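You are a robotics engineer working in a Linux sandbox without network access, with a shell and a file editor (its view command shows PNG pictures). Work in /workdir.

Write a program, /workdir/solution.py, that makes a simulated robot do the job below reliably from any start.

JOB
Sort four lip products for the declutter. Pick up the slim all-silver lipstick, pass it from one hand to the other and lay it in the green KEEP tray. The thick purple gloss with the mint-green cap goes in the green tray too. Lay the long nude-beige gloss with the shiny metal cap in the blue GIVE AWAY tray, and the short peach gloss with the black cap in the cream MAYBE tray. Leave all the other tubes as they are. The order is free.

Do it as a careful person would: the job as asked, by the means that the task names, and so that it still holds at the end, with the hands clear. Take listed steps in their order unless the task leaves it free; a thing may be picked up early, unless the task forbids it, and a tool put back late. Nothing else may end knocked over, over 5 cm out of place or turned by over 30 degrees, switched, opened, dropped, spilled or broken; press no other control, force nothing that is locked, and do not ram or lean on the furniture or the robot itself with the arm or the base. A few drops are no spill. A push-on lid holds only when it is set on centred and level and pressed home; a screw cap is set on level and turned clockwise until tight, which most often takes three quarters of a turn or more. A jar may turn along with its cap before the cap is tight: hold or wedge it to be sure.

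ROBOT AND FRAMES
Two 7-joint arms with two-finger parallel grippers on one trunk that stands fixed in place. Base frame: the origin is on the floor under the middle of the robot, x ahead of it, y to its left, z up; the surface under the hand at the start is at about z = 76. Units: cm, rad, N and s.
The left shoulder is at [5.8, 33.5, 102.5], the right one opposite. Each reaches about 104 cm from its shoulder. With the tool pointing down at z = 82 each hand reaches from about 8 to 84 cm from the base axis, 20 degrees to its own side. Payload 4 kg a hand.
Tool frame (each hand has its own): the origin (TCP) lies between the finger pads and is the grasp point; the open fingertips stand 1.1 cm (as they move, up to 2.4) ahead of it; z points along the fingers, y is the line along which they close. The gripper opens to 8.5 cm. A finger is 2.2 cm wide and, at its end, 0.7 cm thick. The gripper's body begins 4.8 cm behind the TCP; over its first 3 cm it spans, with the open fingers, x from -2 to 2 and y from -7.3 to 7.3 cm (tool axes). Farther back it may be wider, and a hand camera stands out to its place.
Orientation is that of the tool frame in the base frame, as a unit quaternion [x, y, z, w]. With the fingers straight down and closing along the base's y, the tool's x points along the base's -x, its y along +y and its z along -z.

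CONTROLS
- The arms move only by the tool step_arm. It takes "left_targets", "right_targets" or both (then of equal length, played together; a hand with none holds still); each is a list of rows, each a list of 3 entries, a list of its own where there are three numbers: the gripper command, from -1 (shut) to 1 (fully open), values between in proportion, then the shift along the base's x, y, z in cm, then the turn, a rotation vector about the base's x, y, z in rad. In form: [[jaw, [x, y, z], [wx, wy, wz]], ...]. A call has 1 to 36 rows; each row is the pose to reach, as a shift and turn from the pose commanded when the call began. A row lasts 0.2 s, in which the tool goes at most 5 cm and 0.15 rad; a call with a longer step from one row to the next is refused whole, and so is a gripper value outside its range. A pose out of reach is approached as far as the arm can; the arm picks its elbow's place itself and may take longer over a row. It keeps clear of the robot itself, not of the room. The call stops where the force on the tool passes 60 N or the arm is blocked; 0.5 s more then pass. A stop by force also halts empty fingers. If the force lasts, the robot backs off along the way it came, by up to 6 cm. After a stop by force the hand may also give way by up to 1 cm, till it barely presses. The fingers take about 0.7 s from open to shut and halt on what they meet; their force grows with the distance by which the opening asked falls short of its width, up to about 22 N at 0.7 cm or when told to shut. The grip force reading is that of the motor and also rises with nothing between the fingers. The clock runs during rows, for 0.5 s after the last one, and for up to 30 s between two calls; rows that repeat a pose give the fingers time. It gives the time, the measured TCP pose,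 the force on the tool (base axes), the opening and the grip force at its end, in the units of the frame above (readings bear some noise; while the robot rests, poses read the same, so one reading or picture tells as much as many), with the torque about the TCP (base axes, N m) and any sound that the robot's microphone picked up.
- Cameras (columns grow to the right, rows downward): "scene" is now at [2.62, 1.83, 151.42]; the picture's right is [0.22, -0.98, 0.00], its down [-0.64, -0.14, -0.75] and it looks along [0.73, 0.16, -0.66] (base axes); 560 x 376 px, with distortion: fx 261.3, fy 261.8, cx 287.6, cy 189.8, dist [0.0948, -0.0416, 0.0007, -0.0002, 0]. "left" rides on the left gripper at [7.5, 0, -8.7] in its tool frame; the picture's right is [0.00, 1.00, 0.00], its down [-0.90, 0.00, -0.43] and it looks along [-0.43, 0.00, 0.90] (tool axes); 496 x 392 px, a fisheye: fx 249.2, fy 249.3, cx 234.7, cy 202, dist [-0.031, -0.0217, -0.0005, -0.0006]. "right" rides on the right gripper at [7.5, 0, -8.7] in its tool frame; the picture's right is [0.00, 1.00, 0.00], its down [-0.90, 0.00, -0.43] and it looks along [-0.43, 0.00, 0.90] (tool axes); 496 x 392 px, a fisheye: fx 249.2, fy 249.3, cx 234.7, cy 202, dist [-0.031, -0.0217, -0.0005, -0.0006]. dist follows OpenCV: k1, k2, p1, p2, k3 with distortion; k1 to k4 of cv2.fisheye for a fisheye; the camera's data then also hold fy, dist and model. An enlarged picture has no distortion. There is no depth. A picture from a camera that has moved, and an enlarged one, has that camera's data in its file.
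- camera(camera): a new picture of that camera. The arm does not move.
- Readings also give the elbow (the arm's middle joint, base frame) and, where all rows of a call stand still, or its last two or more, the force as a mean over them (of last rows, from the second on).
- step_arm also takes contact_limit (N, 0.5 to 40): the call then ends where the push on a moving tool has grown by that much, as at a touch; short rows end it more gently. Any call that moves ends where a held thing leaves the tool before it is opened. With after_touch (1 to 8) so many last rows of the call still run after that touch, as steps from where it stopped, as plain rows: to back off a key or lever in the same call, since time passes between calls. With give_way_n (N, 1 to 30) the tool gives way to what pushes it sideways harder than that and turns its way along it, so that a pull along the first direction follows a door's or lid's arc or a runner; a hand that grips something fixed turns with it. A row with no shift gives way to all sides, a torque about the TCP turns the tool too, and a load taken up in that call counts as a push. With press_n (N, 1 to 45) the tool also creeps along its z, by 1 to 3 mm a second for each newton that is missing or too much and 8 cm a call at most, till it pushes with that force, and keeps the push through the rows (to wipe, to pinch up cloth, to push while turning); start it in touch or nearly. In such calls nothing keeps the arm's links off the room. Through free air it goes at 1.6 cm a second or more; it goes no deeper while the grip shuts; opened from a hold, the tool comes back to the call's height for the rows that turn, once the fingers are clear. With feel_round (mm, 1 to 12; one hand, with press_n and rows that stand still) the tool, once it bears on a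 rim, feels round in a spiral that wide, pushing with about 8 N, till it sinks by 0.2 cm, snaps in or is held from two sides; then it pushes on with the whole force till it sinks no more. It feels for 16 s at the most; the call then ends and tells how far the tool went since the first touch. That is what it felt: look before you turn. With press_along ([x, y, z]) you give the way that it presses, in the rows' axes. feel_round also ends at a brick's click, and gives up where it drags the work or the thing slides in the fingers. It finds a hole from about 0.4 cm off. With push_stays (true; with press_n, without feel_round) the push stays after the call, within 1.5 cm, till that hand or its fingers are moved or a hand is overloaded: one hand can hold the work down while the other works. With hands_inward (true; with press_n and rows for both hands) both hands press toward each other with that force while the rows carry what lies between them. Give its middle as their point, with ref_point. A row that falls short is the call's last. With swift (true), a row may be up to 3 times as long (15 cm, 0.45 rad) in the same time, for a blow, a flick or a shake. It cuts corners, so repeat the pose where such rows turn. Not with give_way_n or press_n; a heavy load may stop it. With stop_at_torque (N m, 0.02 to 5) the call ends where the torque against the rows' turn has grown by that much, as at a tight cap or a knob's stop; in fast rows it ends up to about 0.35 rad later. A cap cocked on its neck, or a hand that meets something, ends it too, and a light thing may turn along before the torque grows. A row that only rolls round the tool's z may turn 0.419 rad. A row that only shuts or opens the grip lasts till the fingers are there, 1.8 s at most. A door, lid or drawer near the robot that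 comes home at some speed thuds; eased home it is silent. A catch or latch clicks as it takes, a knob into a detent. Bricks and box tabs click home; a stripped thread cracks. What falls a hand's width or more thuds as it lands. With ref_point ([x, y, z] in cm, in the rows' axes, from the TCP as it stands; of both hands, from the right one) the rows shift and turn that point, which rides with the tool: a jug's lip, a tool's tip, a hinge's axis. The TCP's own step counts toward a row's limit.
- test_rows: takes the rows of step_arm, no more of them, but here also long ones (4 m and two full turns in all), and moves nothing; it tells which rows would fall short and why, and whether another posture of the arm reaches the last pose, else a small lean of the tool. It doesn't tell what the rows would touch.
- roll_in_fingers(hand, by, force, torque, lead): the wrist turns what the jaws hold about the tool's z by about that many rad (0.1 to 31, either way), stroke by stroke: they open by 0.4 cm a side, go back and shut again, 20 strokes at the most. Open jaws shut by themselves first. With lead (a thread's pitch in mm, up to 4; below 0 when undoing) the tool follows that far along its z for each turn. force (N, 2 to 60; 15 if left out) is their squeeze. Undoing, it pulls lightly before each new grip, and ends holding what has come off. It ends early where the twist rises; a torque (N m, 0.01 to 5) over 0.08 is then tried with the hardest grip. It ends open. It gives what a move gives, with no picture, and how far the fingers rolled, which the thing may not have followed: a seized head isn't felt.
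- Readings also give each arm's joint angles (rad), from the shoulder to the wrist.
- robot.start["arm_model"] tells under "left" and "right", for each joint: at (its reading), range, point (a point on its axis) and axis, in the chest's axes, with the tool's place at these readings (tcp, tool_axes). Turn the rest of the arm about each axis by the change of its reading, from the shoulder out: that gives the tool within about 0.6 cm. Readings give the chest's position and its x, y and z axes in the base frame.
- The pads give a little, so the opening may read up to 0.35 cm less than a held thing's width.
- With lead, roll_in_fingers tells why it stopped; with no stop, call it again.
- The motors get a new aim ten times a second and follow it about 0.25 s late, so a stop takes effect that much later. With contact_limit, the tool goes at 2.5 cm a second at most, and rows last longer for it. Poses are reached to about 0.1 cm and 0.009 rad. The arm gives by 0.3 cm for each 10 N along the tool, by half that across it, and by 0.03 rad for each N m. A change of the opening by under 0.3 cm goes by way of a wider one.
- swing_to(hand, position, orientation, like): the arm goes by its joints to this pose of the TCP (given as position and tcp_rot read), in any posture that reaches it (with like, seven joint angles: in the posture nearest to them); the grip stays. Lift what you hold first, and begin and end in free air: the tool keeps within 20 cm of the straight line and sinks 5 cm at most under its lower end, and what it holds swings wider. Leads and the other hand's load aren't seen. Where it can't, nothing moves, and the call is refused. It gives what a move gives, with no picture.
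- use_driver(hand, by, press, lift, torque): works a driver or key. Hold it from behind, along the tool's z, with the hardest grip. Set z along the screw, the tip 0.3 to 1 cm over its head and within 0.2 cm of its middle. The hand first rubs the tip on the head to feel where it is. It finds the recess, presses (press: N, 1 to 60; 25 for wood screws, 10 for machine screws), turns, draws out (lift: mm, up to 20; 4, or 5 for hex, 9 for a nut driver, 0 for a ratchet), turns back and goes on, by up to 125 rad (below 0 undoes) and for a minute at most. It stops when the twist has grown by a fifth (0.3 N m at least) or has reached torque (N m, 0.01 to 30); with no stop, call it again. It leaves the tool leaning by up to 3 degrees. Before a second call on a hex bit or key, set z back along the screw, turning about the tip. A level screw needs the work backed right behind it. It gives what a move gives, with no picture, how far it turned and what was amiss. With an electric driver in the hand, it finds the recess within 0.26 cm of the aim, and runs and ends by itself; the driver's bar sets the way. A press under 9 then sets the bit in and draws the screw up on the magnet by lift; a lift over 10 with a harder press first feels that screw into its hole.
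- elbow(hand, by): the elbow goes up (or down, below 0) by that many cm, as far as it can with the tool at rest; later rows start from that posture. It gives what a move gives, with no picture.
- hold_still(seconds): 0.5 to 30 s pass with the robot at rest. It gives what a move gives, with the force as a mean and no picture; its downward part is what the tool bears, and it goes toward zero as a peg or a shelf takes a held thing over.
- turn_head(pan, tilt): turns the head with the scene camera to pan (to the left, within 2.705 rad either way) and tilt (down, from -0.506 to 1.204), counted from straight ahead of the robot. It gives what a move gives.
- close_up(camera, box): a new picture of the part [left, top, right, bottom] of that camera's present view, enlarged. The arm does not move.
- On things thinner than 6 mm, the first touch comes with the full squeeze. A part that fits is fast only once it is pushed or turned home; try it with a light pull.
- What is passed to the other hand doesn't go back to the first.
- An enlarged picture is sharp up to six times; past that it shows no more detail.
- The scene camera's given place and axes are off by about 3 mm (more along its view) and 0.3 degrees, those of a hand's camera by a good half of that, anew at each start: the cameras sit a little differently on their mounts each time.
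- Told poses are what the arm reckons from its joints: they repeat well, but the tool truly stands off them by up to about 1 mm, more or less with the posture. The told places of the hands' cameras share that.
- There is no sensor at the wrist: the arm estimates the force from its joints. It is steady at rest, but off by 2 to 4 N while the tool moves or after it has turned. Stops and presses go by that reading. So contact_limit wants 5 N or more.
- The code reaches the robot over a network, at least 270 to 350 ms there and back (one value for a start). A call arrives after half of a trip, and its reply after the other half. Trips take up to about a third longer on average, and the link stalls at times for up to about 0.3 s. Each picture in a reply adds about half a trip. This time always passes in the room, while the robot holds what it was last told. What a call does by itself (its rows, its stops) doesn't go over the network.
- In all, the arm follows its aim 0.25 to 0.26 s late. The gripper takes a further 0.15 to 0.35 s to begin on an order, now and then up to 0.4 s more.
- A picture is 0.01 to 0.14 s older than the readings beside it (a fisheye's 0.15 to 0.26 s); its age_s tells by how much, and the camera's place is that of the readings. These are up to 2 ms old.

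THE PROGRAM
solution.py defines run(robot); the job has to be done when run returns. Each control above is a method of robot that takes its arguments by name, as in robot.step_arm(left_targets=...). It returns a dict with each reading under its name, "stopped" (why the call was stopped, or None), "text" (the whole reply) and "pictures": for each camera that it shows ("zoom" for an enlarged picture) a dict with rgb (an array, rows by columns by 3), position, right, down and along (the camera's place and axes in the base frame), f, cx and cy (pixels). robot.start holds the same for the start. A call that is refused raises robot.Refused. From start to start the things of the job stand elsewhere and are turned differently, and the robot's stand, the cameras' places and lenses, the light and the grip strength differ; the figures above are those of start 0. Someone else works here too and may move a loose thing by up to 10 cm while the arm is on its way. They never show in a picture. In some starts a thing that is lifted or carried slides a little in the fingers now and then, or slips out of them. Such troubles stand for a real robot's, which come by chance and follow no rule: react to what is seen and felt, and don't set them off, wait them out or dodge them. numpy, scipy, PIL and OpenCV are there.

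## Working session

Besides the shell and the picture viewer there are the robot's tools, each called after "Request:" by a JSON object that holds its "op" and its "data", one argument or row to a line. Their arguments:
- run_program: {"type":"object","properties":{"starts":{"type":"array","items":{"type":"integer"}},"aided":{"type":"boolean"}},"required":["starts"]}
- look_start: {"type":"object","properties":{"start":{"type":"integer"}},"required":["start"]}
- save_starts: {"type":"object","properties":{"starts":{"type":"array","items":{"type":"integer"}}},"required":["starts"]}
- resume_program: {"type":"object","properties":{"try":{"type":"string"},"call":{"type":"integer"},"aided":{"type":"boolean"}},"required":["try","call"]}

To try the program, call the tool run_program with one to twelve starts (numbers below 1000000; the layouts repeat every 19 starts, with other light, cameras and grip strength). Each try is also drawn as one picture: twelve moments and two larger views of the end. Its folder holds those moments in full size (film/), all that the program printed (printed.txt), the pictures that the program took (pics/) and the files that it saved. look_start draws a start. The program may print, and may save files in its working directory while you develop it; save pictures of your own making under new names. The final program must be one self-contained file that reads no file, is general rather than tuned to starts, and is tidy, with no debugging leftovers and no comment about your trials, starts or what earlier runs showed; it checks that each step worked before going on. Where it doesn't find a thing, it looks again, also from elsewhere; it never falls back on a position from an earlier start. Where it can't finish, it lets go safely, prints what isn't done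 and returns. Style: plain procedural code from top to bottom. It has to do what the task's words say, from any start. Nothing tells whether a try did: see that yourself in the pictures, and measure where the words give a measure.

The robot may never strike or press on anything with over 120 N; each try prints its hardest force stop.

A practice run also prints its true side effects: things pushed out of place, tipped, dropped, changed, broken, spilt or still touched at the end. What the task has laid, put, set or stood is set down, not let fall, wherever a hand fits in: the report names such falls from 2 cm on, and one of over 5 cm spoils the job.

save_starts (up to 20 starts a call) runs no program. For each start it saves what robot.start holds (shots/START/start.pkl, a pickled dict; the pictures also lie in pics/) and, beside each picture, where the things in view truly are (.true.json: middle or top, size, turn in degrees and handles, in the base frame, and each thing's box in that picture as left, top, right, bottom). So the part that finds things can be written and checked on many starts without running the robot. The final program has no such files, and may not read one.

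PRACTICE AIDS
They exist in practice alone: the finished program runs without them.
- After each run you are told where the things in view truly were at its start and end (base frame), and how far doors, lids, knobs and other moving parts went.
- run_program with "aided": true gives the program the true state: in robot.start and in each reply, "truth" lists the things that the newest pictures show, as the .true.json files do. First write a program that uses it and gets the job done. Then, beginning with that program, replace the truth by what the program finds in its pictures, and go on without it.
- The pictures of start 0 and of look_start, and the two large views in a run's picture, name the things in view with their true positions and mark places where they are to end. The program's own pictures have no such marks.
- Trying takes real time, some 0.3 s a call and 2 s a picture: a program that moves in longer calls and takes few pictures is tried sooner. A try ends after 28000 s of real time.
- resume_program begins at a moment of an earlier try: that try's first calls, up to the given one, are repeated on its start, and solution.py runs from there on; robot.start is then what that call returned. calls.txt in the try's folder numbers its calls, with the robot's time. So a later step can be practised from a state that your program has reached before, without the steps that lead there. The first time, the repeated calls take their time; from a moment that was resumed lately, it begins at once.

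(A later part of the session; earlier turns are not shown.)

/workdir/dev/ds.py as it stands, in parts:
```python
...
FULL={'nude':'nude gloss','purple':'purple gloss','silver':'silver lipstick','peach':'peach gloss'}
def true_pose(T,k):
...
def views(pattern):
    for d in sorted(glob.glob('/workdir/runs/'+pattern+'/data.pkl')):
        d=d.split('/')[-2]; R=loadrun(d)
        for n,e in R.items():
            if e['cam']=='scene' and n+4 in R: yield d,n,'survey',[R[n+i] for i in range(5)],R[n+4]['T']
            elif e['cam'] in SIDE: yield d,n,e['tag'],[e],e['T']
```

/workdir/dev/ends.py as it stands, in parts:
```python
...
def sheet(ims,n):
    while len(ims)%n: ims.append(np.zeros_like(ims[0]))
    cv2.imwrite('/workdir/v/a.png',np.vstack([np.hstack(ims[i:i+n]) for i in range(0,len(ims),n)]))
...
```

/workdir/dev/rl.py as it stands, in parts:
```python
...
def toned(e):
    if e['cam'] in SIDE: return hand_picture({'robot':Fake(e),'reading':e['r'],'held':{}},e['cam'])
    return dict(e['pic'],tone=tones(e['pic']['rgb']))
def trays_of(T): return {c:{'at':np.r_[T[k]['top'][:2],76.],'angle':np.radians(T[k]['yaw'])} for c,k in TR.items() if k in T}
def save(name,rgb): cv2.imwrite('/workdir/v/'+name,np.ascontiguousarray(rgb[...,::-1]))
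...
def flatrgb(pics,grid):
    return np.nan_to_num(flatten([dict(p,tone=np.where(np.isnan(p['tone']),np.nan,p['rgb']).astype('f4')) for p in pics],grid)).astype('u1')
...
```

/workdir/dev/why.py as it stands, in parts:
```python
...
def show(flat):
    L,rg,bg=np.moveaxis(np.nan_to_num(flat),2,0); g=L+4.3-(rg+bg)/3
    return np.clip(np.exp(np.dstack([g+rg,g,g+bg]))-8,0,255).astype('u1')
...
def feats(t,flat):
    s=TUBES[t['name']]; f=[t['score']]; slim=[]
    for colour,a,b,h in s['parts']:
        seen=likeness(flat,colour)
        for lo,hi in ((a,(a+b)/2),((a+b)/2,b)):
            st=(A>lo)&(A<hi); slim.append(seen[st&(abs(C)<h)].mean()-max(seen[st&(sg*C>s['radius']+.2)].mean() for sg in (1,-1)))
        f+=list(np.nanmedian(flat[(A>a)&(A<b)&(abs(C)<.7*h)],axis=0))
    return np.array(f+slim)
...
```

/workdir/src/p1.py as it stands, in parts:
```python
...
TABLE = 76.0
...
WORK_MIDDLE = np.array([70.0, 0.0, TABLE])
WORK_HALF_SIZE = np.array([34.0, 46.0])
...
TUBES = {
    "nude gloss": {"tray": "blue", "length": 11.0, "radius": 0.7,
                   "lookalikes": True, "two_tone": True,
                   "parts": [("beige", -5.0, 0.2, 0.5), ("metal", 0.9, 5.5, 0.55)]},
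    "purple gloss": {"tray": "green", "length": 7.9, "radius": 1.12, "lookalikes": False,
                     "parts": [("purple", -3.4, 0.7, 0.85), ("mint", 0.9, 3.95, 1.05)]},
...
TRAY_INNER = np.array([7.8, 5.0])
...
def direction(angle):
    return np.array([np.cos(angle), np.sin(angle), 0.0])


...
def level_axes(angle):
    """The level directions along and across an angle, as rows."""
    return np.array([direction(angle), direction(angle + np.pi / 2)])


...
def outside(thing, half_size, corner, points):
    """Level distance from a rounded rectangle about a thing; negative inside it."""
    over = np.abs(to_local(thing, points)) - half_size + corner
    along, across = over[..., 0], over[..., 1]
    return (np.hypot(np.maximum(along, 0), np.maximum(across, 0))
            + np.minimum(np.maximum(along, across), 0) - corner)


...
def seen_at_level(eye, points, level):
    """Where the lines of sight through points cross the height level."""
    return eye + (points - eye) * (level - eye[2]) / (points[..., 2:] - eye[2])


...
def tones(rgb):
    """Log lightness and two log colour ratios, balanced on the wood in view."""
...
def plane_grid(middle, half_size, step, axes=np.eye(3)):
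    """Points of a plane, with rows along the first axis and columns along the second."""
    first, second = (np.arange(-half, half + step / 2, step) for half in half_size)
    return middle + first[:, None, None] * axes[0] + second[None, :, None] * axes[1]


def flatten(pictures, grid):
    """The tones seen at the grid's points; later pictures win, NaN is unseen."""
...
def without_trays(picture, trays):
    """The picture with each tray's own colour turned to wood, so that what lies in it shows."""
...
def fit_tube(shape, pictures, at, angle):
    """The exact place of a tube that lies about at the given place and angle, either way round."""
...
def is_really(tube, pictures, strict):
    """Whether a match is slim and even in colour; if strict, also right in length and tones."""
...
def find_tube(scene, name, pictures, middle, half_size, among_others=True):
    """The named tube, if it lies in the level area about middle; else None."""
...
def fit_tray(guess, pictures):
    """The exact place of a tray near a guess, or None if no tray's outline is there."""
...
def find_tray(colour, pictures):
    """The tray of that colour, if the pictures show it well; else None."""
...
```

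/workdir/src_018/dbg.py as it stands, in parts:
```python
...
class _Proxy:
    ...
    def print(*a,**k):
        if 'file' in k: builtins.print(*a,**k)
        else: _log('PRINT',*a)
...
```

View /workdir/v/b.png

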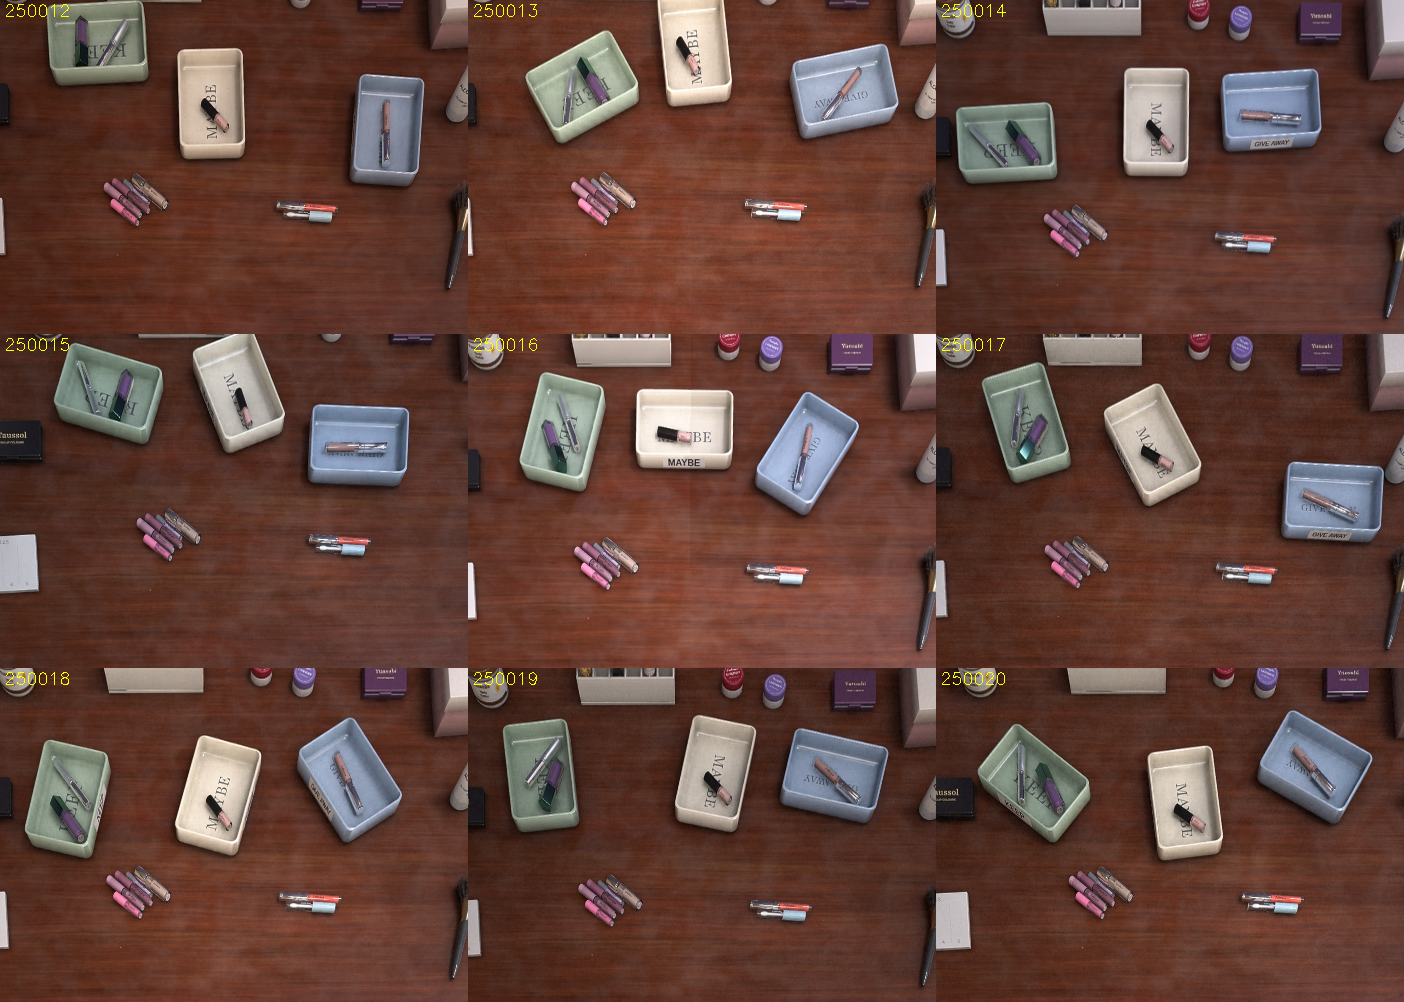

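View /workdir/v/a.png

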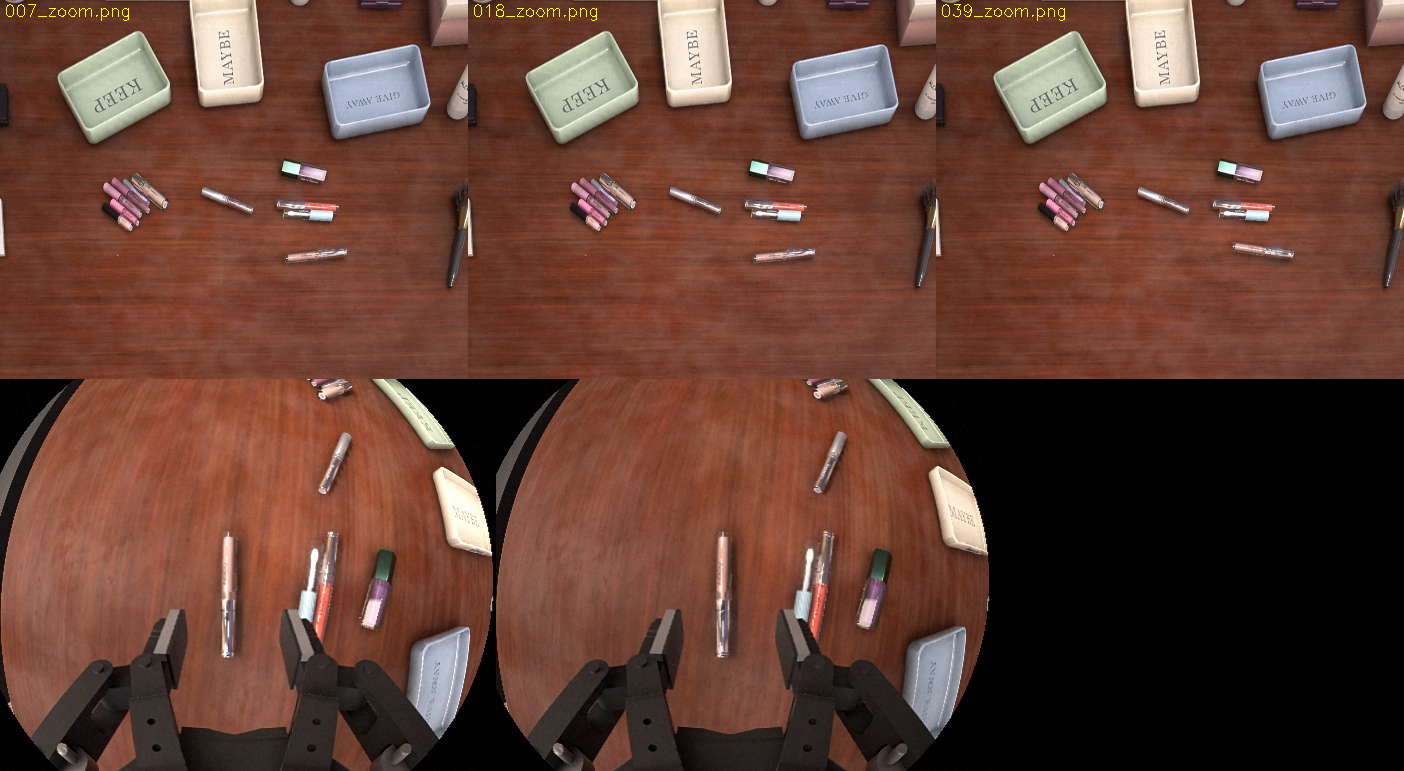

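```bash
cd /workdir && cat runs/020_start250013/pics/013_right.json; echo; cat dev/why.py; cat src/dbg.py; ls dev
```

```text
{"position": [58.56, -18.75, 98.37], "right": [0.9925, 0.1228, 0.0016], "down": [0.1226, -0.9892, -0.0807], "along": [-0.0083, 0.0803, -0.9967], "f": 249.2, "cx": 234.7, "cy": 202.0, "fy": 249.3, "dist": [-0.031, -0.0217, -0.0005, -0.0006], "model": "fisheye", "age_s": 0.234}
from ds import *
import warnings; warnings.simplefilter('ignore')
def show(flat):
    L,rg,bg=np.moveaxis(np.nan_to_num(flat),2,0); g=L+4.3-(rg+bg)/3
    return np.clip(np.exp(np.dstack([g+rg,g,g+bg]))-8,0,255).astype('u1')
A,C=np.meshgrid(np.arange(-8,8.05,.1),np.arange(-4.5,4.55,.1),indexing='ij')
def feats(t,flat):
    s=TUBES[t['name']]; f=[t['score']]; slim=[]
    for colour,a,b,h in s['parts']:
        seen=likeness(flat,colour)
        for lo,hi in ((a,(a+b)/2),((a+b)/2,b)):
            st=(A>lo)&(A<hi); slim.append(seen[st&(abs(C)<h)].mean()-max(seen[st&(sg*C>s['radius']+.2)].mean() for sg in (1,-1)))
        f+=list(np.nanmedian(flat[(A>a)&(A<b)&(abs(C)<.7*h)],axis=0))
    return np.array(f+slim)
if __name__=='__main__':
  ims=[];lab=[]
  for a in sys.argv[1:]:
    d,n,k=a.split(':'); n=int(n); R=loadrun(d)
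    es=[R[n]] if R[n]['cam'] in SIDE else [R[n-4+i] for i in range(5)]
    T=es[-1]['T']; trays=trays_of(T); raw=[toned(e) for e in es]; pics=[without_trays(p,trays) for p in raw]
    tp=true_pose(T,k); t=max((fit_tube(TUBES[FULL[k]],pics,tp[0]+s*direction(tp[1]+np.pi/2),tp[1]) for s in(-.6,0,.6)),key=lambda t:t['score']); t['name']=FULL[k]
    g=plane_grid(t['at'],(8,4.5),.1,level_axes(t['angle'])); flat=flatten(pics,g)
    print(a,is_really(t,pics,TUBES[t["name"]]["lookalikes"]),behind_wall(trays,np.array(pics[0]['position']),t['at']),feats(t,flat),bool(find_tube({'trays':trays,'done':set()},FULL[k],raw,tp[0],(7,7))))
    ims+=[flatrgb(raw,g),show(flat)]; lab+=[a[9:],'']
  save('a.png',sheet(ims,8,(182,322),lab))


# ---- development wrapper
import pickle as _pk, time as _tm, traceback as _tb, sys as _sys
np.set_printoptions(precision=2, suppress=True, linewidth=200)
_run = run
_NAME={'nude gloss':'nude lip gloss','purple gloss':'orchid shimmer lip gloss','silver lipstick':'slim cherry lipstick','peach gloss':'peach mini lip gloss'}
_OFF={'nude lip gloss':1.58,'orchid shimmer lip gloss':1.13,'slim cherry lipstick':2.45,'peach mini lip gloss':1.35}
_TR={'green':'keep tray','cream':'maybe tray','blue':'give away tray'}
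_G={'T':{},'r':None,'n':0,'pics':[],'f':None}
def _log(*a):
    print(f"[{_G['n']} t{_G['r']['time']:.0f}]",*a,file=_G['f'],flush=True)
def _true(name,near=None):
    t=_G['T'].get(_NAME[name])
    if not t or 'yaw' not in t: return None
    k=np.radians(t.get('tilt',90)); o=[(np.array(t['centre'])+_OFF[_NAME[name]]*(direction(a)*np.sin(k)+UP*np.cos(k)),a,t.get('tilt')) for a in np.radians([t['yaw']+90,t['yaw']-90])]
    return o[0] if near is None else min(o,key=lambda q:np.linalg.norm(q[0]-near))
class _Proxy:
    def __init__(s,r): s.r=r; s.start=r.start; s.Refused=r.Refused
    def __getattr__(s,k):
        def call(**kw):
            try: r=getattr(s.r,k)(**kw)
            except s.r.Refused as e: _G['n']+=1; _log('REFUSED',k,e); raise
            _G['n']+=1
            if 'left_position' in r: _G['r']=r
            for t in r.get('truth',[]) or []:
                if 'tray' in t['name'] and 'top' not in t: t=dict(t,top=t['centre'][:2]+[76.4]); t.pop('centre')
                key='centre' if 'centre' in t else 'top'; o=_G['T'].get(t['name'])
                if o and key in o and key in t and np.linalg.norm(np.subtract(t[key],o[key]))>.25 and not any(t['name'].startswith(v) for v in _NAME.values()) and 'wand' not in t['name']: _log('MOVED',t['name'],o[key],t[key],o.get('yaw'),t.get('yaw'))
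                _G['T'][t['name']]=t
            if 'truth' in r: _G['fresh']={t['name'] for t in r['truth'] or []}
            if r.get('stopped'): _log('STOPPED',k,r['stopped'])
            for l in r['text'].split('\n'):
                if 'sound' in l or 'heard' in l: _log('SOUND',l[:200])
            for c,p in r.get('pictures',{}).items():
                f=_sys._getframe(1); tag='<'.join(x.name for x in _tb.extract_stack()[-2:-7:-1] if x.name not in('g','hand_picture'))
                q=dict(p); q['rgb']=cv2.imencode('.png',p['rgb'])[1]
                _G['pics'].append((_G['n'],tag,c,q,dict(_G['T']),{a:b for a,b in _G['r'].items() if a not in('pictures','truth','text','arm_model')}))
            return r
        return call
def _wrap(name,after):
    f=globals()[name]
    def g(*a,**k):
        out=f(*a,**k); after(out,*a,**k); return out
    globals()[name]=g
def _tube(tag,name,out):
    t=_true(name,out and out['at'])
    if out is None: _log(tag,name,None,'true',t); return
    e='' if t is None else f"err {level_axes(t[1])@(out['at']-t[0])} {np.degrees(wrap(out['angle']-t[1])):.0f} z{t[0][2]} tilt{t[2]}"
    _log(tag,name,out['at'],f"{np.degrees(wrap(out['angle'])):.0f} s{out['score']:.2f}",e)
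_wrap('find_tube',lambda out,scene,name,pics,*a,**k:_tube('find'+str(len(pics)),name,out))
def _tray(out,c,pics,*a):
    t=_G['T'].get(_TR[c])
    if out is None: _log('tray',len(pics),c,None,t); return
    e=np.zeros(3) if t is None else np.r_[(out['at']-t['top'])[:2],np.degrees(wrap(2*(out['angle']-np.radians(t['yaw'])))/2)]
    if len(pics)==1 or abs(e[:2]).max()>1.3 or abs(e[2])>4 or _G['n']<12: _log('tray',len(pics),c,out['at'][:2],f"{np.degrees(out['angle']):.0f}",'err',e)
_wrap('find_tray',_tray)
def _ft(out,guess,pics):
    if _sys._getframe(2).f_code.co_name!='find_tray':
        c=min(_TR,key=lambda c:np.linalg.norm(_G['T'].get(_TR[c],{'top':np.zeros(3)})['top']-guess['at'])); _tray(out,c,pics)
_wrap('fit_tray',_ft)
def _g(g): return g and f"p{np.degrees(g['pitch']):.0f} ends{int(g['by_ends'])} mid{g['middle']} ax{g['axis']} {g.get('next')}"
_wrap('best_grasp',lambda out,*a,**k:_log('grasp',out['hand'],f"c{float(out['cost']):.1f}",_g(out),round(out['opening'],1)))
_wrap('measure_grip',lambda out,g,*a:_log('MEASURE',out['middle']-g['middle'],round(np.degrees(out['pitch']-g['pitch']))))
_wrap('seen_in_tray',lambda out,scene,name,p:out or _log('NOTSEEN',name,len(p)))
_wrap('best_place',lambda out,scene,hand,grip,area,**k:k or _log('place',hand,f"c{out[0]:.1f}",None if out[1] is None else np.r_[out[1][:3],np.degrees(out[1][3:])]))
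def _way(out,scene,hand,grip,a,b):
    _log('via',hand,a[:2],out[:2],b[:2]); c=scene['clutter']; im=np.dstack([(c['distance']<0)*200]*3).astype('u1').copy(); px=lambda p:tuple(int(v) for v in ((p[:2]-c['corner'][:2])/c['step'])[::-1])
    for t in scene['trays'].values(): cv2.polylines(im,[np.array([px(t['at']+(TRAY_OUTER*s)@level_axes(t['angle'])) for s in((1,1),(1,-1),(-1,-1),(-1,1))])],True,(255,120,0))
    for p in np.vstack([np.linspace(a,out,8),np.linspace(out,b,8)]): cv2.line(im,*[px(to_base(p,grip['middle']+k*TUBES[grip['name']]['length']*grip['axis'])) for k in(-.5,.5)],(0,255,0))
    cv2.imwrite(f"way{_G['n']:03d}.png",im[::-1,::-1][50:-60,40:-40])
_wrap('way_round',_way)
def _inhand(out,rig,hand,*a):
    for h,g in rig['held'].items():
        p=pose_of(rig,h); t=_true(g['name'],to_base(p,g['middle']))
        if t and _NAME[g['name']] in _G.get('fresh',()):
            A=tool_axes(p[3:]); off=(t[0]-p[:3])@A-g['middle']; dt=t[2]-np.degrees(np.arccos((A@g['axis'])[2]))
            last=_G.get((h,g['name']),np.zeros(4)); now=np.r_[off,dt/10]
            if abs(now-last).max()>.4: _G[h,g['name']]=now; _log('INHAND',h,g['name'],off,f'dtilt {dt:.0f}','w',rig['reading'][h+'_grip_width'])
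_wrap('hand_picture',_inhand)
_wrap('set_opening',lambda out,rig,hand,o:_log('jaw',hand,f"{o:.2f}",'w',rig['reading'][hand+'_grip_width'],'F',rig['reading'][hand+'_finger_force'],rig['reading'][hand+'_wrist_force'],pose_of(rig,hand)[:3]))
def _mv(out,rig,hand,path,**k):
    e=pose_of(rig,hand)-path[-1]; _inhand(0,rig,hand)
    if abs(e[:3]).max()>.15 or abs(e[3:]).max()>.02: _log('move off',hand,e,'goal',path[-1],rig['reading'][hand+'_joint angles'])
_wrap('play',_mv)
def run(robot):
    global print
    _G.update(f=open('log.txt','w'),r=robot.start,T={},n=0,pics=[]); t0=_tm.time(); c0=_tm.process_time()
    import builtins
    def print(*a,**k):
        if 'file' in k: builtins.print(*a,**k)
        else: _log('PRINT',*a)
    try: _run(_Proxy(robot))
    except Exception: _log(_tb.format_exc()); raise
    finally:
        _log('END real',round(_tm.time()-t0),'cpu',round(_tm.process_time()-c0)); _pk.dump(_G['pics'],open('data.pkl','wb'))
cands.pkl
chk.sh
ds.py
e20.py
e21.py
e22.py
e23.py
ed.py
ends.py
geo.py
grip.py
lint.py
pk.py
plan1.py
plan2.py
rl.py
rows.pkl
rows2.pkl
rows3.pkl
rows4.pkl
sum.sh
t1.py
t10.py
t11.py
t12.py
t13.py
t14.py
t15.py
t16.py
t17.py
t18.py
t19.py
t2.py
t20.py
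t21.py
t22.py
t23.py
t24.py
t25.py
t26.py
t27.py
t28.py
t29.py
t3.py
t30.py
t4.py
t5.py
t6.py
t7.py
t8.py
t9.py
v1.py
v2.py
v3.py
v4.py
ways.py
why.py
```

```bash
cd /workdir/dev && cat ds.py; cat > t31.py <<'E'
from why import *
import json
def load(f):
    p=json.load(open(f[:-4]+'.json')); p['rgb']=cv2.imread(f)[...,::-1]; p['tone']=tones(p['rgb']); return p
for n in ('013','024','045'):
    p=load(f'/workdir/runs/020_start250013/pics/{n}_right.png')
    at=np.array([58.06,-18.07,76.7]); a=np.radians(-84)
    t=fit_tube(TUBES['nude gloss'],[p],at,a); t['name']='nude gloss'
    g=plane_grid(t['at'],(8,4.5),.1,level_axes(t['angle'])); flat=flatten([p],g)
    print(n,t,is_really(t,[p],True),is_really(t,[p],False),feats(t,flat))
    print(find_tube({'trays':{},'done':set()},'nude gloss',[p],at,(12,12)))
E
python t31.py
```

```text
from rl import *
import os
OBJ={'nude':('nude lip gloss',1.58,' wand'),'purple':('orchid shimmer lip gloss',1.13,' wand'),'silver':('slim cherry lipstick',2.45,' cap'),'peach':('peach mini lip gloss',1.35,' wand'),'pearl':('pearl lip oil',1.15,' wand'),'clear':('clear lip gloss',1.55,' wand'),'coral':('coral lip gloss',1.55,' wand')}
FULL={'nude':'nude gloss','purple':'purple gloss','silver':'silver lipstick','peach':'peach gloss'}
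def true_pose(T,k):
    if k=='brush':
        t=T.get('makeup brush')
        return t and (np.r_[(t['centre']-3.4*direction(np.radians(t['yaw'])))[:2],76.7],np.radians(t['yaw']))
    n,off,suf=OBJ[k]; t=T.get(n); w=T.get(n+suf)
    if not t or 'yaw' not in t: return None
    a=np.radians(t['yaw']+90)
    if w and np.linalg.norm(np.subtract(w['centre'],t['centre']))<5.2 and np.subtract(w['centre'],t['centre'])@direction(a)<0: a+=np.pi
    return np.array(t['centre'])+off*direction(a),a
def views(pattern):
    for d in sorted(glob.glob('/workdir/runs/'+pattern+'/data.pkl')):
        d=d.split('/')[-2]; R=loadrun(d)
        for n,e in R.items():
            if e['cam']=='scene' and n+4 in R: yield d,n,'survey',[R[n+i] for i in range(5)],R[n+4]['T']
            elif e['cam'] in SIDE: yield d,n,e['tag'],[e],e['T']
013 {'at': array([ 57.85, -18.21,  76.7 ]), 'angle': np.float64(-1.4486232791552935), 'score': np.float64(0.7754660312682561), 'name': 'nude gloss'} True True [ 0.78  0.77  0.16 -0.02  0.4   0.06  0.05  0.76  0.66  0.84  0.82]
None
024 {'at': array([ 57.92, -18.12,  76.7 ]), 'angle': np.float64(-1.4486232791552935), 'score': np.float64(0.8411891363156208), 'name': 'nude gloss'} True True [ 0.84  0.77  0.21 -0.02  0.45  0.05  0.06  0.81  0.71  0.94  0.85]
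{'at': array([ 57.92, -18.18,  76.7 ]), 'angle': np.float64(4.834562028024292), 'score': np.float64(0.8444395779551714), 'name': 'nude gloss'}
045 {'at': array([ 58.67, -19.82,  76.7 ]), 'angle': np.float64(-1.5707963267948966), 'score': np.float64(0.5110716768989443), 'name': 'nude gloss'} False True [ 0.51  0.5   0.26 -0.05  0.11  0.12  0.04  0.4   0.75  0.75  0.39]
{'at': array([ 58.66, -20.04,  76.7 ]), 'angle': np.float64(4.572762640225144), 'score': np.float64(0.8531906941031122), 'name': 'nude gloss'}
```

```bash
cd /workdir/dev && cat rl.py; ls -d ../runs/*/data.pkl | wc -l; cat > t32.py <<'E'
from why import *
import pickle
rows=[]
for d,n,tag,es,T in views(sys.argv[1]):
    if tag!='survey' and not tag.startswith('pick_up'): continue
    trays=trays_of(T); raw=None
    for k in ('nude','silver'):
        tp=true_pose(T,k)
        if not tp or tp[0][2]>76.85: continue
        if raw is None: raw=[toned(e) for e in es]; pics=[without_trays(p,trays) for p in raw]
        dist=np.linalg.norm(np.array(pics[0]['position'])-tp[0])
        if tag!='survey' and dist>28: continue
        for asn in ('nude','silver'):
            t=max((fit_tube(TUBES[FULL[asn]],pics,tp[0]+s*direction(tp[1]+np.pi/2),tp[1]) for s in((-.6,0,.6) if tag=='survey' else (0,))),key=lambda t:t['score']); t['name']=FULL[asn]
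            g=plane_grid(t['at'],(8,4.5),.1,level_axes(t['angle'])); flat=flatten(pics,g)
            core=abs(C)<.35
            tn=[np.nanmedian(flat[core&(A>a)&(A<b)],axis=0) for _,a,b,_ in TUBES[FULL[asn]]['parts']]
            rgb=flatrgb(raw,g); _,a,b,_=TUBES[FULL[asn]]['parts'][0]
            rows.append(dict(d=d,n=n,tag=tag[:7],k=k,asn=asn,score=t['score'],tn=tn,ok=is_really(t,pics,True),ok0=is_really(t,pics,False),flat=flat.astype('f2'),rgb=rgb))
pickle.dump(rows,open(sys.argv[2],'wb')); print(len(rows))
E
(timeout 560 python t32.py '01[0-3]*' r5a.pkl & timeout 560 python t32.py '019*' r5b.pkl; wait)
```

```text
import pickle,glob,sys,time
exec(open('/workdir/src/p1.py').read()+open('/workdir/src/p2.py').read()+open('/workdir/src/p3.py').read())
np.set_printoptions(precision=2,suppress=True,linewidth=200)
NAME={'nude gloss':'nude lip gloss','purple gloss':'orchid shimmer lip gloss','silver lipstick':'slim cherry lipstick','peach gloss':'peach mini lip gloss'}
OFF={'nude lip gloss':1.58,'orchid shimmer lip gloss':1.13,'slim cherry lipstick':2.45,'peach mini lip gloss':1.35}
TR={'green':'keep tray','cream':'maybe tray','blue':'give away tray'}
def loadrun(d):
    out={}
    for n,tag,c,q,T,r in pickle.load(open(f'/workdir/runs/{d}/data.pkl','rb')):
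        q['rgb']=cv2.imdecode(q['rgb'],1); out[n]=dict(n=n,tag=tag,cam=c,pic=q,T=T,r=r)
    return out
class Fake:
    def __init__(s,e): s.e=e
    def camera(s,camera): return {'pictures':{camera:s.e['pic']}}
def toned(e):
    if e['cam'] in SIDE: return hand_picture({'robot':Fake(e),'reading':e['r'],'held':{}},e['cam'])
    return dict(e['pic'],tone=tones(e['pic']['rgb']))
def trays_of(T): return {c:{'at':np.r_[T[k]['top'][:2],76.],'angle':np.radians(T[k]['yaw'])} for c,k in TR.items() if k in T}
def save(name,rgb): cv2.imwrite('/workdir/v/'+name,np.ascontiguousarray(rgb[...,::-1]))
def sheet(ims,cols,size=None,labels=None):
    size=size or ims[0].shape[1::-1]; ims=[cv2.resize(np.ascontiguousarray(i),size,interpolation=cv2.INTER_AREA) for i in ims]
    for i,l in zip(ims,labels or []): cv2.putText(i,str(l),(3,14),0,.5,(255,255,0),1)
    ims+=[ims[0]*0]*(-len(ims)%cols)
    return np.vstack([np.hstack(ims[i:i+cols]) for i in range(0,len(ims),cols)])
def flatrgb(pics,grid):
    return np.nan_to_num(flatten([dict(p,tone=np.where(np.isnan(p['tone']),np.nan,p['rgb']).astype('f4')) for p in pics],grid)).astype('u1')
if __name__=='__main__':
    R=loadrun(sys.argv[1]); ns=list(map(int,sys.argv[2:]))
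    save('a.png',sheet([R[n]['pic']['rgb'] for n in ns],3,(496,392),ns))
75
280
1104
```

```bash
cd /workdir/dev && cat > t33.py <<'E'
from why import *
import pickle
rows=pickle.load(open('r5a.pkl','rb'))+pickle.load(open('r5b.pkl','rb'))
np.set_printoptions(precision=3)
for tag in ('survey','pick_up'):
  for k in ('nude','silver'):
    for asn in ('nude','silver'):
        r=[x for x in rows if x['tag']==tag and x['k']==k and x['asn']==asn and (x['score']>.5 or k!=asn)]
        s=np.array([x['score'] for x in r]); st=np.array([abs(x['tn'][0][1]-x['tn'][1][1]) for x in r])
        w=np.array([abs((x['tn'][0][1]-x['tn'][0][2])-(x['tn'][1][1]-x['tn'][1][2])) for x in r])
        P=[0,2,10,50,90,98,100]
        print(tag,k,'as',asn,len(r),'ok',sum(x['ok'] and x['score']>.65 for x in r),'ok0',sum(x['ok0'] and x['score']>.65 for x in r),'\n   score',np.percentile(s,P),'\n   step',np.nanpercentile(st,P),'\n   warm',np.nanpercentile(w,P))
E
python t33.py
```

```text
survey nude as nude 49 ok 49 ok0 49 
   score [0.657 0.657 0.911 0.953 0.976 0.989 0.99 ] 
   step [0.149 0.165 0.177 0.186 0.194 0.202 0.209] 
   warm [0.186 0.216 0.227 0.256 0.279 0.285 0.299]
survey nude as silver 49 ok 0 ok0 6 
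   score [0.312 0.312 0.484 0.548 0.754 0.765 0.776] 
   step [0.043 0.072 0.081 0.134 0.176 0.186 0.191] 
   warm [0.052 0.066 0.09  0.184 0.24  0.255 0.255]
survey silver as nude 191 ok 0 ok0 0 
   score [0.31  0.416 0.449 0.525 0.598 0.608 0.625] 
   step [0.044 0.048 0.051 0.077 0.098 0.104 0.133] 
   warm [0.005 0.065 0.083 0.131 0.172 0.187 0.26 ]
survey silver as silver 191 ok 189 ok0 191 
   score [0.756 0.89  0.921 0.948 0.967 0.975 0.976] 
   step [0.036 0.039 0.045 0.065 0.083 0.093 0.125] 
   warm [0.035 0.036 0.056 0.099 0.12  0.157 0.23 ]
pick_up nude as nude 102 ok 102 ok0 102 
   score [0.738 0.743 0.763 0.808 0.863 0.891 0.925] 
   step [0.146 0.151 0.165 0.187 0.2   0.204 0.214] 
   warm [0.182 0.196 0.225 0.266 0.292 0.299 0.317]
pick_up nude as silver 104 ok 0 ok0 0 
   score [0.049 0.332 0.366 0.411 0.475 0.53  0.549] 
   step [0.011 0.062 0.096 0.143 0.175 0.184 0.19 ] 
   warm [0.028 0.043 0.101 0.157 0.219 0.255 0.258]
pick_up silver as nude 348 ok 0 ok0 140 
   score [0.    0.    0.    0.621 0.757 0.792 0.842] 
   step [0.002 0.016 0.032 0.059 0.103 0.331 0.399] 
   warm [0.003 0.02  0.04  0.08  0.144 0.441 0.652]
pick_up silver as silver 249 ok 227 ok0 227 
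   score [0.502 0.523 0.695 0.818 0.92  0.962 0.983] 
   step [0.004 0.012 0.026 0.047 0.073 0.081 0.089] 
   warm [0.003 0.009 0.025 0.05  0.08  0.091 0.115]
```

```bash
cd /workdir/dev && cat > t31.py <<'E'
from why import *
import json
def load(f):
    p=json.load(open(f[:-4]+'.json')); p['rgb']=cv2.imread(f)[...,::-1]; p['tone']=tones(p['rgb']); return p
ims=[]
for n in ('013','024','026','045','047'):
    p=load(f'/workdir/runs/020_start250013/pics/{n}_right.png')
    at=np.array([58.06,-18.07,76.7]) if n<'04' else np.array([58.66,-20.04,76.7]); a=np.radians(-84 if n<'04' else -98)
    t=fit_tube(TUBES['nude gloss'],[p],at,a); t['name']='nude gloss'
    g=plane_grid(t['at'],(8,4.5),.1,level_axes(t['angle'])); flat=flatten([p],g); rgb=flatrgb([p],g)
    m=(abs(C)<.35)&(A>-5)&(A<.2); m2=(abs(C)<.35)&(A>.9)&(A<5.5)
    print(n,t['score'],'rgb',np.percentile(rgb[m],[10,50,90],axis=0).tolist(),'wood',np.median(rgb[abs(C)>2],axis=0),'\n red',np.percentile(flat[m][:,1],[10,25,50,75,90]),np.percentile(flat[m2][:,1],[10,25,50,75,90]))
    ims+=[rgb,show(flat)]
save('a.png',sheet(ims,10,(140,322)))
E
python t31.py
```

```text
013 0.7754660312682561 rgb [[200.3, 149.0, 136.0], [247.0, 194.0, 177.0], [255.0, 236.0, 222.0]] wood [145.  82.  61.] 
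 red [0.04 0.1  0.16 0.21 0.23] [-0.    0.03  0.06  0.09  0.11]
024 0.8411891363156208 rgb [[170.60000000000002, 126.0, 114.30000000000001], [219.0, 168.0, 154.0], [248.0, 216.0, 200.7]] wood [126.  71.  52.] 
 red [0.11 0.16 0.21 0.23 0.25] [0.02 0.03 0.05 0.07 0.1 ]
026 0.8035330036603952 rgb [[175.3, 127.60000000000001, 116.30000000000001], [222.0, 166.0, 152.0], [250.0, 203.0, 189.0]] wood [121.  69.  51.] 
 red [0.13 0.18 0.22 0.23 0.25] [0.01 0.03 0.06 0.08 0.1 ]
045 0.852786802671422 rgb [[173.3, 126.0, 115.0], [222.0, 168.0, 153.0], [252.0, 213.7, 199.0]] wood [127.  73.  55.] 
 red [0.12 0.15 0.21 0.23 0.24] [-0.    0.01  0.04  0.06  0.08]
047 0.806873906649699 rgb [[162.0, 119.30000000000001, 108.0], [208.5, 157.0, 143.0], [246.7, 205.7, 191.0]] wood [115.  69.  50.] 
 red [0.13 0.18 0.22 0.23 0.25] [-0.    0.02  0.04  0.07  0.1 ]
```

View /workdir/v/a.png

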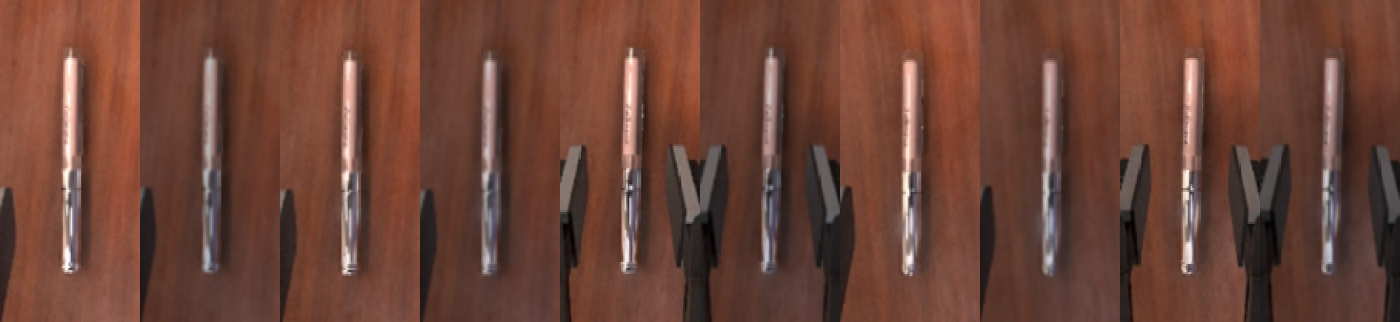

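```bash
cd /workdir/dev && cat > t34.py <<'E'
from why import *
import collections
out=collections.defaultdict(list)
for d in sorted(glob.glob('/workdir/runs/0*')):
    per=collections.defaultdict(list)
    for f in sorted(glob.glob(d+'/pics/*.png')):
        c=f.split('_')[-1][:-4]
        if c not in('left','right','zoom') or '/000_' in f or len(per[c])>5: continue
        rgb=cv2.imread(f)[::4,::4,::-1].astype('f4'); l=np.log(rgb+8)
        w=(l[...,0]-l[...,1]>.27)&(l[...,2]-l[...,1]<.05)
        if w.sum()>500: per[c].append(np.median(rgb[w],axis=0))
    for c,v in per.items():
        if v: out[c].append((d.split('/')[-1],np.array(v)))
for c,v in out.items():
    a=np.vstack([x[1] for x in v]); m=np.array([np.median(x[1][:,0]) for x in v])
    print(c,len(v),'all R',np.percentile(a[:,0],[0,2,10,50,90,98,100]),'per start',np.percentile(m,[0,10,50,90,100]),'frame sd',np.mean([np.std(np.log(x[1][:,0])) for x in v]).round(3),[v[i][0] for i in np.argsort(m)[[0,-2,-1]]])
    l=np.log(a+8); print('   rg',np.percentile(l[:,0]-l[:,1],[0,2,50,98,100]),'bg',np.percentile(l[:,2]-l[:,1],[0,2,50,98,100]))
E
python t34.py
```

```text
zoom 91 all R [ 62.    71.    78.    94.   113.   126.52 177.  ] per start [ 74.5  82.   93.5 107.5 121. ] frame sd 0.092 ['011_start4', '019_start57008', '004_start13']
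   rg [0.39 0.42 0.52 0.62 0.64] bg [-0.36 -0.33 -0.24 -0.13 -0.1 ]
left 87 all R [ 60.   66.   76.   95.  116.  130.7 162. ] per start [ 75.   85.   96.5 110.1 150. ] frame sd 0.118 ['017_start3813', '019_start57006', '004_start14']
   rg [0.38 0.41 0.47 0.56 0.59] bg [-0.29 -0.28 -0.19 -0.11 -0.09]
right 88 all R [ 50.   69.4  78.  100.  125.  161.6 186. ] per start [ 68.5   86.05  99.25 124.95 169.  ] frame sd 0.097 ['012_start1916', '009_start0', '004_start0']
   rg [0.39 0.41 0.48 0.53 0.58] bg [-0.29 -0.28 -0.2  -0.12 -0.11]
```

```bash
cd /workdir/dev && cat > t35.py <<'E'
"""exposure sweep: python t35.py PATTERN woodR..."""
from why import *
import collections
def woodR(rgb):
    rgb=rgb[::3,::3].astype('f4'); l=np.log(rgb+8); w=(l[...,0]-l[...,1]>.27)&(l[...,2]-l[...,1]<.05)
    return np.median(rgb[w][:,0]) if w.sum()>100 else 100
def gained(e,R):
    if not R: return e
    rgb=e['pic']['rgb']; return dict(e,pic=dict(e['pic'],rgb=np.clip(rgb*(R/woodR(rgb)),0,255).astype('u1')))
res=collections.defaultdict(lambda:[0,0]); bad=collections.defaultdict(list)
V=list(views(sys.argv[1])); byrun=collections.defaultdict(list)
for v in V: byrun[v[0]].append(v)
for d,vs in byrun.items():
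    sv=[v for v in vs if v[2]=='survey']; use=[sv[0],sv[-1]]
    for i,v in enumerate(vs):
        if v[2].startswith('pick_up') and vs[i-1][2]=='survey': use.append(v)
        if v[2].startswith('lay_in_tray'): use.append(v)
    for _,n,tag,es,T in use:
      for R in map(int,sys.argv[2:]):
        trays=trays_of(T); raw=[toned(gained(e,R)) for e in es]; kind=tag[:6]
        eye=np.array(raw[0]['position']); look=seen_at_level(eye,eye+raw[0]['along'],TABLE)
        def note(k,ok):
            res[R,kind,k][0]+=bool(ok); res[R,kind,k][1]+=1
            if not ok: bad[R,kind,k].append(f'{d}:{n}')
        for c,t in trays.items():
            if kind=='survey' and n==sv[0][1]:
                o=find_tray(c,raw); note(c,o and np.linalg.norm(o['at']-t['at'])<1.5)
            elif kind=='lay_in' and np.linalg.norm(t['at']-look)<10:
                o=fit_tray(dict(t,at=t['at']+[.5,.4,0]),raw); note(c,o and np.linalg.norm(o['at']-t['at'])<.8)
        tps={k:true_pose(T,k) for k in FULL}; tps={k:v for k,v in tps.items() if v and v[0][2]<77.7}
        if kind!='survey':
            tcp=np.array(es[0]['r'][es[0]['cam']+'_position'])
            if es[0]['r'][es[0]['cam']+'_grip_width']<4 or not tps: continue
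            k=min(tps,key=lambda k:np.linalg.norm(tps[k][0]-tcp)); tps={k:tps[k]} if np.linalg.norm(tps[k][0]-tcp)<14 else {}
        for k,tp in tps.items():
            tr=trays.get(TUBES[FULL[k]]['tray']); inn=tr and outside(tr,TRAY_INNER,1,tp[0])<0; sc={'trays':trays,'done':set()}
            if inn: o=find_tube(sc,FULL[k],raw,tr['at'],(7,7),among_others=False)
            elif kind=='survey': o=find_tube(sc,FULL[k],raw,WORK_MIDDLE,WORK_HALF_SIZE)
            else: o=find_tube(sc,FULL[k],raw,tp[0],(12,12))
            note(k+('_in' if inn else ''),o and np.linalg.norm(o['at']-tp[0])<1.8)
for R in map(int,sys.argv[2:]):
  for kind in('survey','pick_u','lay_in'):
    print(R,kind,' '.join(f'{k[2]} {v[0]}/{v[1]}' for k,v in sorted(res.items()) if k[:2]==(R,kind) and v[0]<v[1]))
pickle.dump(dict(bad),open(f'bad{sys.argv[2]}.pkl','wb'))
E
time (OMP_NUM_THREADS=1 timeout 570 python t35.py '019*' 145 55 & OMP_NUM_THREADS=1 timeout 570 python t35.py '019*' 165 130; wait)
```

```text
165 survey blue 2/10 cream 1/10 green 0/10 nude 0/10 nude_in 7/10 peach 0/10 peach_in 9/10 purple 0/10 purple_in 7/10 silver 6/10 silver_in 0/10
165 pick_u nude 7/12 peach 7/10
165 lay_in nude_in 4/10 peach_in 0/10 silver_in 0/2
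130 survey blue 9/10 cream 3/10 green 6/10 nude_in 9/10 purple 6/10 purple_in 9/10 silver 9/10 silver_in 1/10
130 pick_u 
130 lay_in peach_in 9/10
145 survey blue 8/10 cream 1/10 green 0/10 nude 8/10 nude_in 8/10 peach 6/10 purple 4/10 purple_in 9/10 silver 8/10 silver_in 1/10
145 pick_u 
145 lay_in nude_in 8/10 peach_in 6/10 silver_in 1/2
55 survey blue 9/10 nude_in 9/10 purple 9/10
55 pick_u silver 10/11
55 lay_in 
real	4m56.322s
user	9m38.965s
sys	0m3.587s
```

```bash
cd /workdir/dev && cat > t34.py <<'E'
from why import *
import collections
def woodR(rgb):
    rgb=rgb[::3,::3].astype('f4'); l=np.log(rgb+8); w=(l[...,0]-l[...,1]>.27)&(l[...,2]-l[...,1]<.05)
    return np.median(rgb[w][:,0]) if w.sum()>100 else 100
S={}
for d in sorted(glob.glob('/workdir/runs/0[12]*')):
    z=sorted(glob.glob(d+'/pics/*zoom.png'))[:16]
    if len(z)==16: S[d.split('start')[1]]=np.array([woodR(cv2.imread(f)[...,::-1]) for f in z]).reshape(4,4)
a=np.array(list(S.values())); print(len(a))
for q in range(4):
    print(q,np.percentile(a[:,:,q],[0,2,10,50,90,98,100]),'between',np.log(a[:,:,q].mean(1)).std().round(3),'within',np.log(a[:,:,q]).std(1,ddof=1).mean().round(3))
k=list(S); o=np.argsort(a[:,:,2:].mean((1,2))); print([(k[i],a[i,:,2:].mean()) for i in [*o[:3],*o[-4:]]]); print(a[o[-1]])
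E
python t34.py
```

```text
52
0 [ 82.   86.   90.  100.  117.3 132.  137. ] between 0.115 within 0.003
1 [ 72.  78.  79.  88. 106. 113. 117.] between 0.116 within 0.015
2 [ 73.    76.    79.    89.   104.   115.86 118.  ] between 0.111 within 0.005
3 [ 67.  69.  71.  77.  94. 100. 104.] between 0.113 within 0.001
[('4', np.float32(70.125)), ('250019', np.float32(72.625)), ('6', np.float32(73.125)), ('120005', np.float32(101.625)), ('13', np.float32(104.5)), ('57008', np.float32(108.75)), ('120001', np.float32(109.375))]
[[136. 117. 114. 104.]
 [136. 113. 114. 104.]
 [136. 113. 115. 104.]
 [137. 113. 116. 104.]]
```

Request:
{"op": "save_starts", "data": {
  "starts": [300000,300001,300002,300003,300004,300005,300006,300007,300008,300009,300010,300011,300012,300013,300014,300015,300016,300017,300018,300019]
}}

```text
shots/300000: start.pkl, pics/000_scene.true.json, pics/000_right.true.json, pics/000_left.true.json
shots/300001: start.pkl, pics/000_scene.true.json, pics/000_right.true.json, pics/000_left.true.json
shots/300002: start.pkl, pics/000_scene.true.json, pics/000_right.true.json, pics/000_left.true.json
shots/300003: start.pkl, pics/000_scene.true.json, pics/000_right.true.json, pics/000_left.true.json
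shots/300004: start.pkl, pics/000_scene.true.json, pics/000_right.true.json, pics/000_left.true.json
shots/300005: start.pkl, pics/000_scene.true.json, pics/000_right.true.json, pics/000_left.true.json
shots/300006: start.pkl, pics/000_scene.true.json, pics/000_right.true.json, pics/000_left.true.json
shots/300007: start.pkl, pics/000_scene.true.json, pics/000_right.true.json, pics/000_left.true.json
shots/300008: start.pkl, pics/000_scene.true.json, pics/000_right.true.json, pics/000_left.true.json
shots/300009: start.pkl, pics/000_scene.true.json, pics/000_right.true.json, pics/000_left.true.json
shots/300010: start.pkl, pics/000_scene.true.json, pics/000_right.true.json, pics/000_left.true.json
shots/300011: start.pkl, pics/000_scene.true.json, pics/000_right.true.json, pics/000_left.true.json
shots/300012: start.pkl, pics/000_scene.true.json, pics/000_right.true.json, pics/000_left.true.json
shots/300013: start.pkl, pics/000_scene.true.json, pics/000_right.true.json, pics/000_left.true.json
shots/300014: start.pkl, pics/000_scene.true.json, pics/000_right.true.json, pics/000_left.true.json
shots/300015: start.pkl, pics/000_scene.true.json, pics/000_right.true.json, pics/000_left.true.json
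shots/300016: start.pkl, pics/000_scene.true.json, pics/000_right.true.json, pics/000_left.true.json
shots/300017: start.pkl, pics/000_scene.true.json, pics/000_right.true.json, pics/000_left.true.json
shots/300018: start.pkl, pics/000_scene.true.json, pics/000_right.true.json, pics/000_left.true.json
shots/300019: start.pkl, pics/000_scene.true.json, pics/000_right.true.json, pics/000_left.true.json
```

```bash
cd /workdir; df -h . | tail -1; du -sh runs shots
```

```text
/dev/vda        252G  5.4G   76G   7% /
3.4G	runs
151M	shots
```

Request:
{"op": "save_starts", "data": {
  "starts": [300020,300021,300022,300023,300024,300025,300026,300027,300028,300029,300030,300031,300032,300033,300034,300035,300036,300037,300038,300039]
}}

```text
shots/300020: start.pkl, pics/000_scene.true.json, pics/000_right.true.json, pics/000_left.true.json
shots/300021: start.pkl, pics/000_scene.true.json, pics/000_right.true.json, pics/000_left.true.json
shots/300022: start.pkl, pics/000_scene.true.json, pics/000_right.true.json, pics/000_left.true.json
shots/300023: start.pkl, pics/000_scene.true.json, pics/000_right.true.json, pics/000_left.true.json
shots/300024: start.pkl, pics/000_scene.true.json, pics/000_right.true.json, pics/000_left.true.json
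shots/300025: start.pkl, pics/000_scene.true.json, pics/000_right.true.json, pics/000_left.true.json
shots/300026: start.pkl, pics/000_scene.true.json, pics/000_right.true.json, pics/000_left.true.json
shots/300027: start.pkl, pics/000_scene.true.json, pics/000_right.true.json, pics/000_left.true.json
shots/300028: start.pkl, pics/000_scene.true.json, pics/000_right.true.json, pics/000_left.true.json
shots/300029: start.pkl, pics/000_scene.true.json, pics/000_right.true.json, pics/000_left.true.json
shots/300030: start.pkl, pics/000_scene.true.json, pics/000_right.true.json, pics/000_left.true.json
shots/300031: start.pkl, pics/000_scene.true.json, pics/000_right.true.json, pics/000_left.true.json
shots/300032: start.pkl, pics/000_scene.true.json, pics/000_right.true.json, pics/000_left.true.json
shots/300033: start.pkl, pics/000_scene.true.json, pics/000_right.true.json, pics/000_left.true.json
shots/300034: start.pkl, pics/000_scene.true.json, pics/000_right.true.json, pics/000_left.true.json
shots/300035: start.pkl, pics/000_scene.true.json, pics/000_right.true.json, pics/000_left.true.json
shots/300036: start.pkl, pics/000_scene.true.json, pics/000_right.true.json, pics/000_left.true.json
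shots/300037: start.pkl, pics/000_scene.true.json, pics/000_right.true.json, pics/000_left.true.json
shots/300038: start.pkl, pics/000_scene.true.json, pics/000_right.true.json, pics/000_left.true.json
shots/300039: start.pkl, pics/000_scene.true.json, pics/000_right.true.json, pics/000_left.true.json
```

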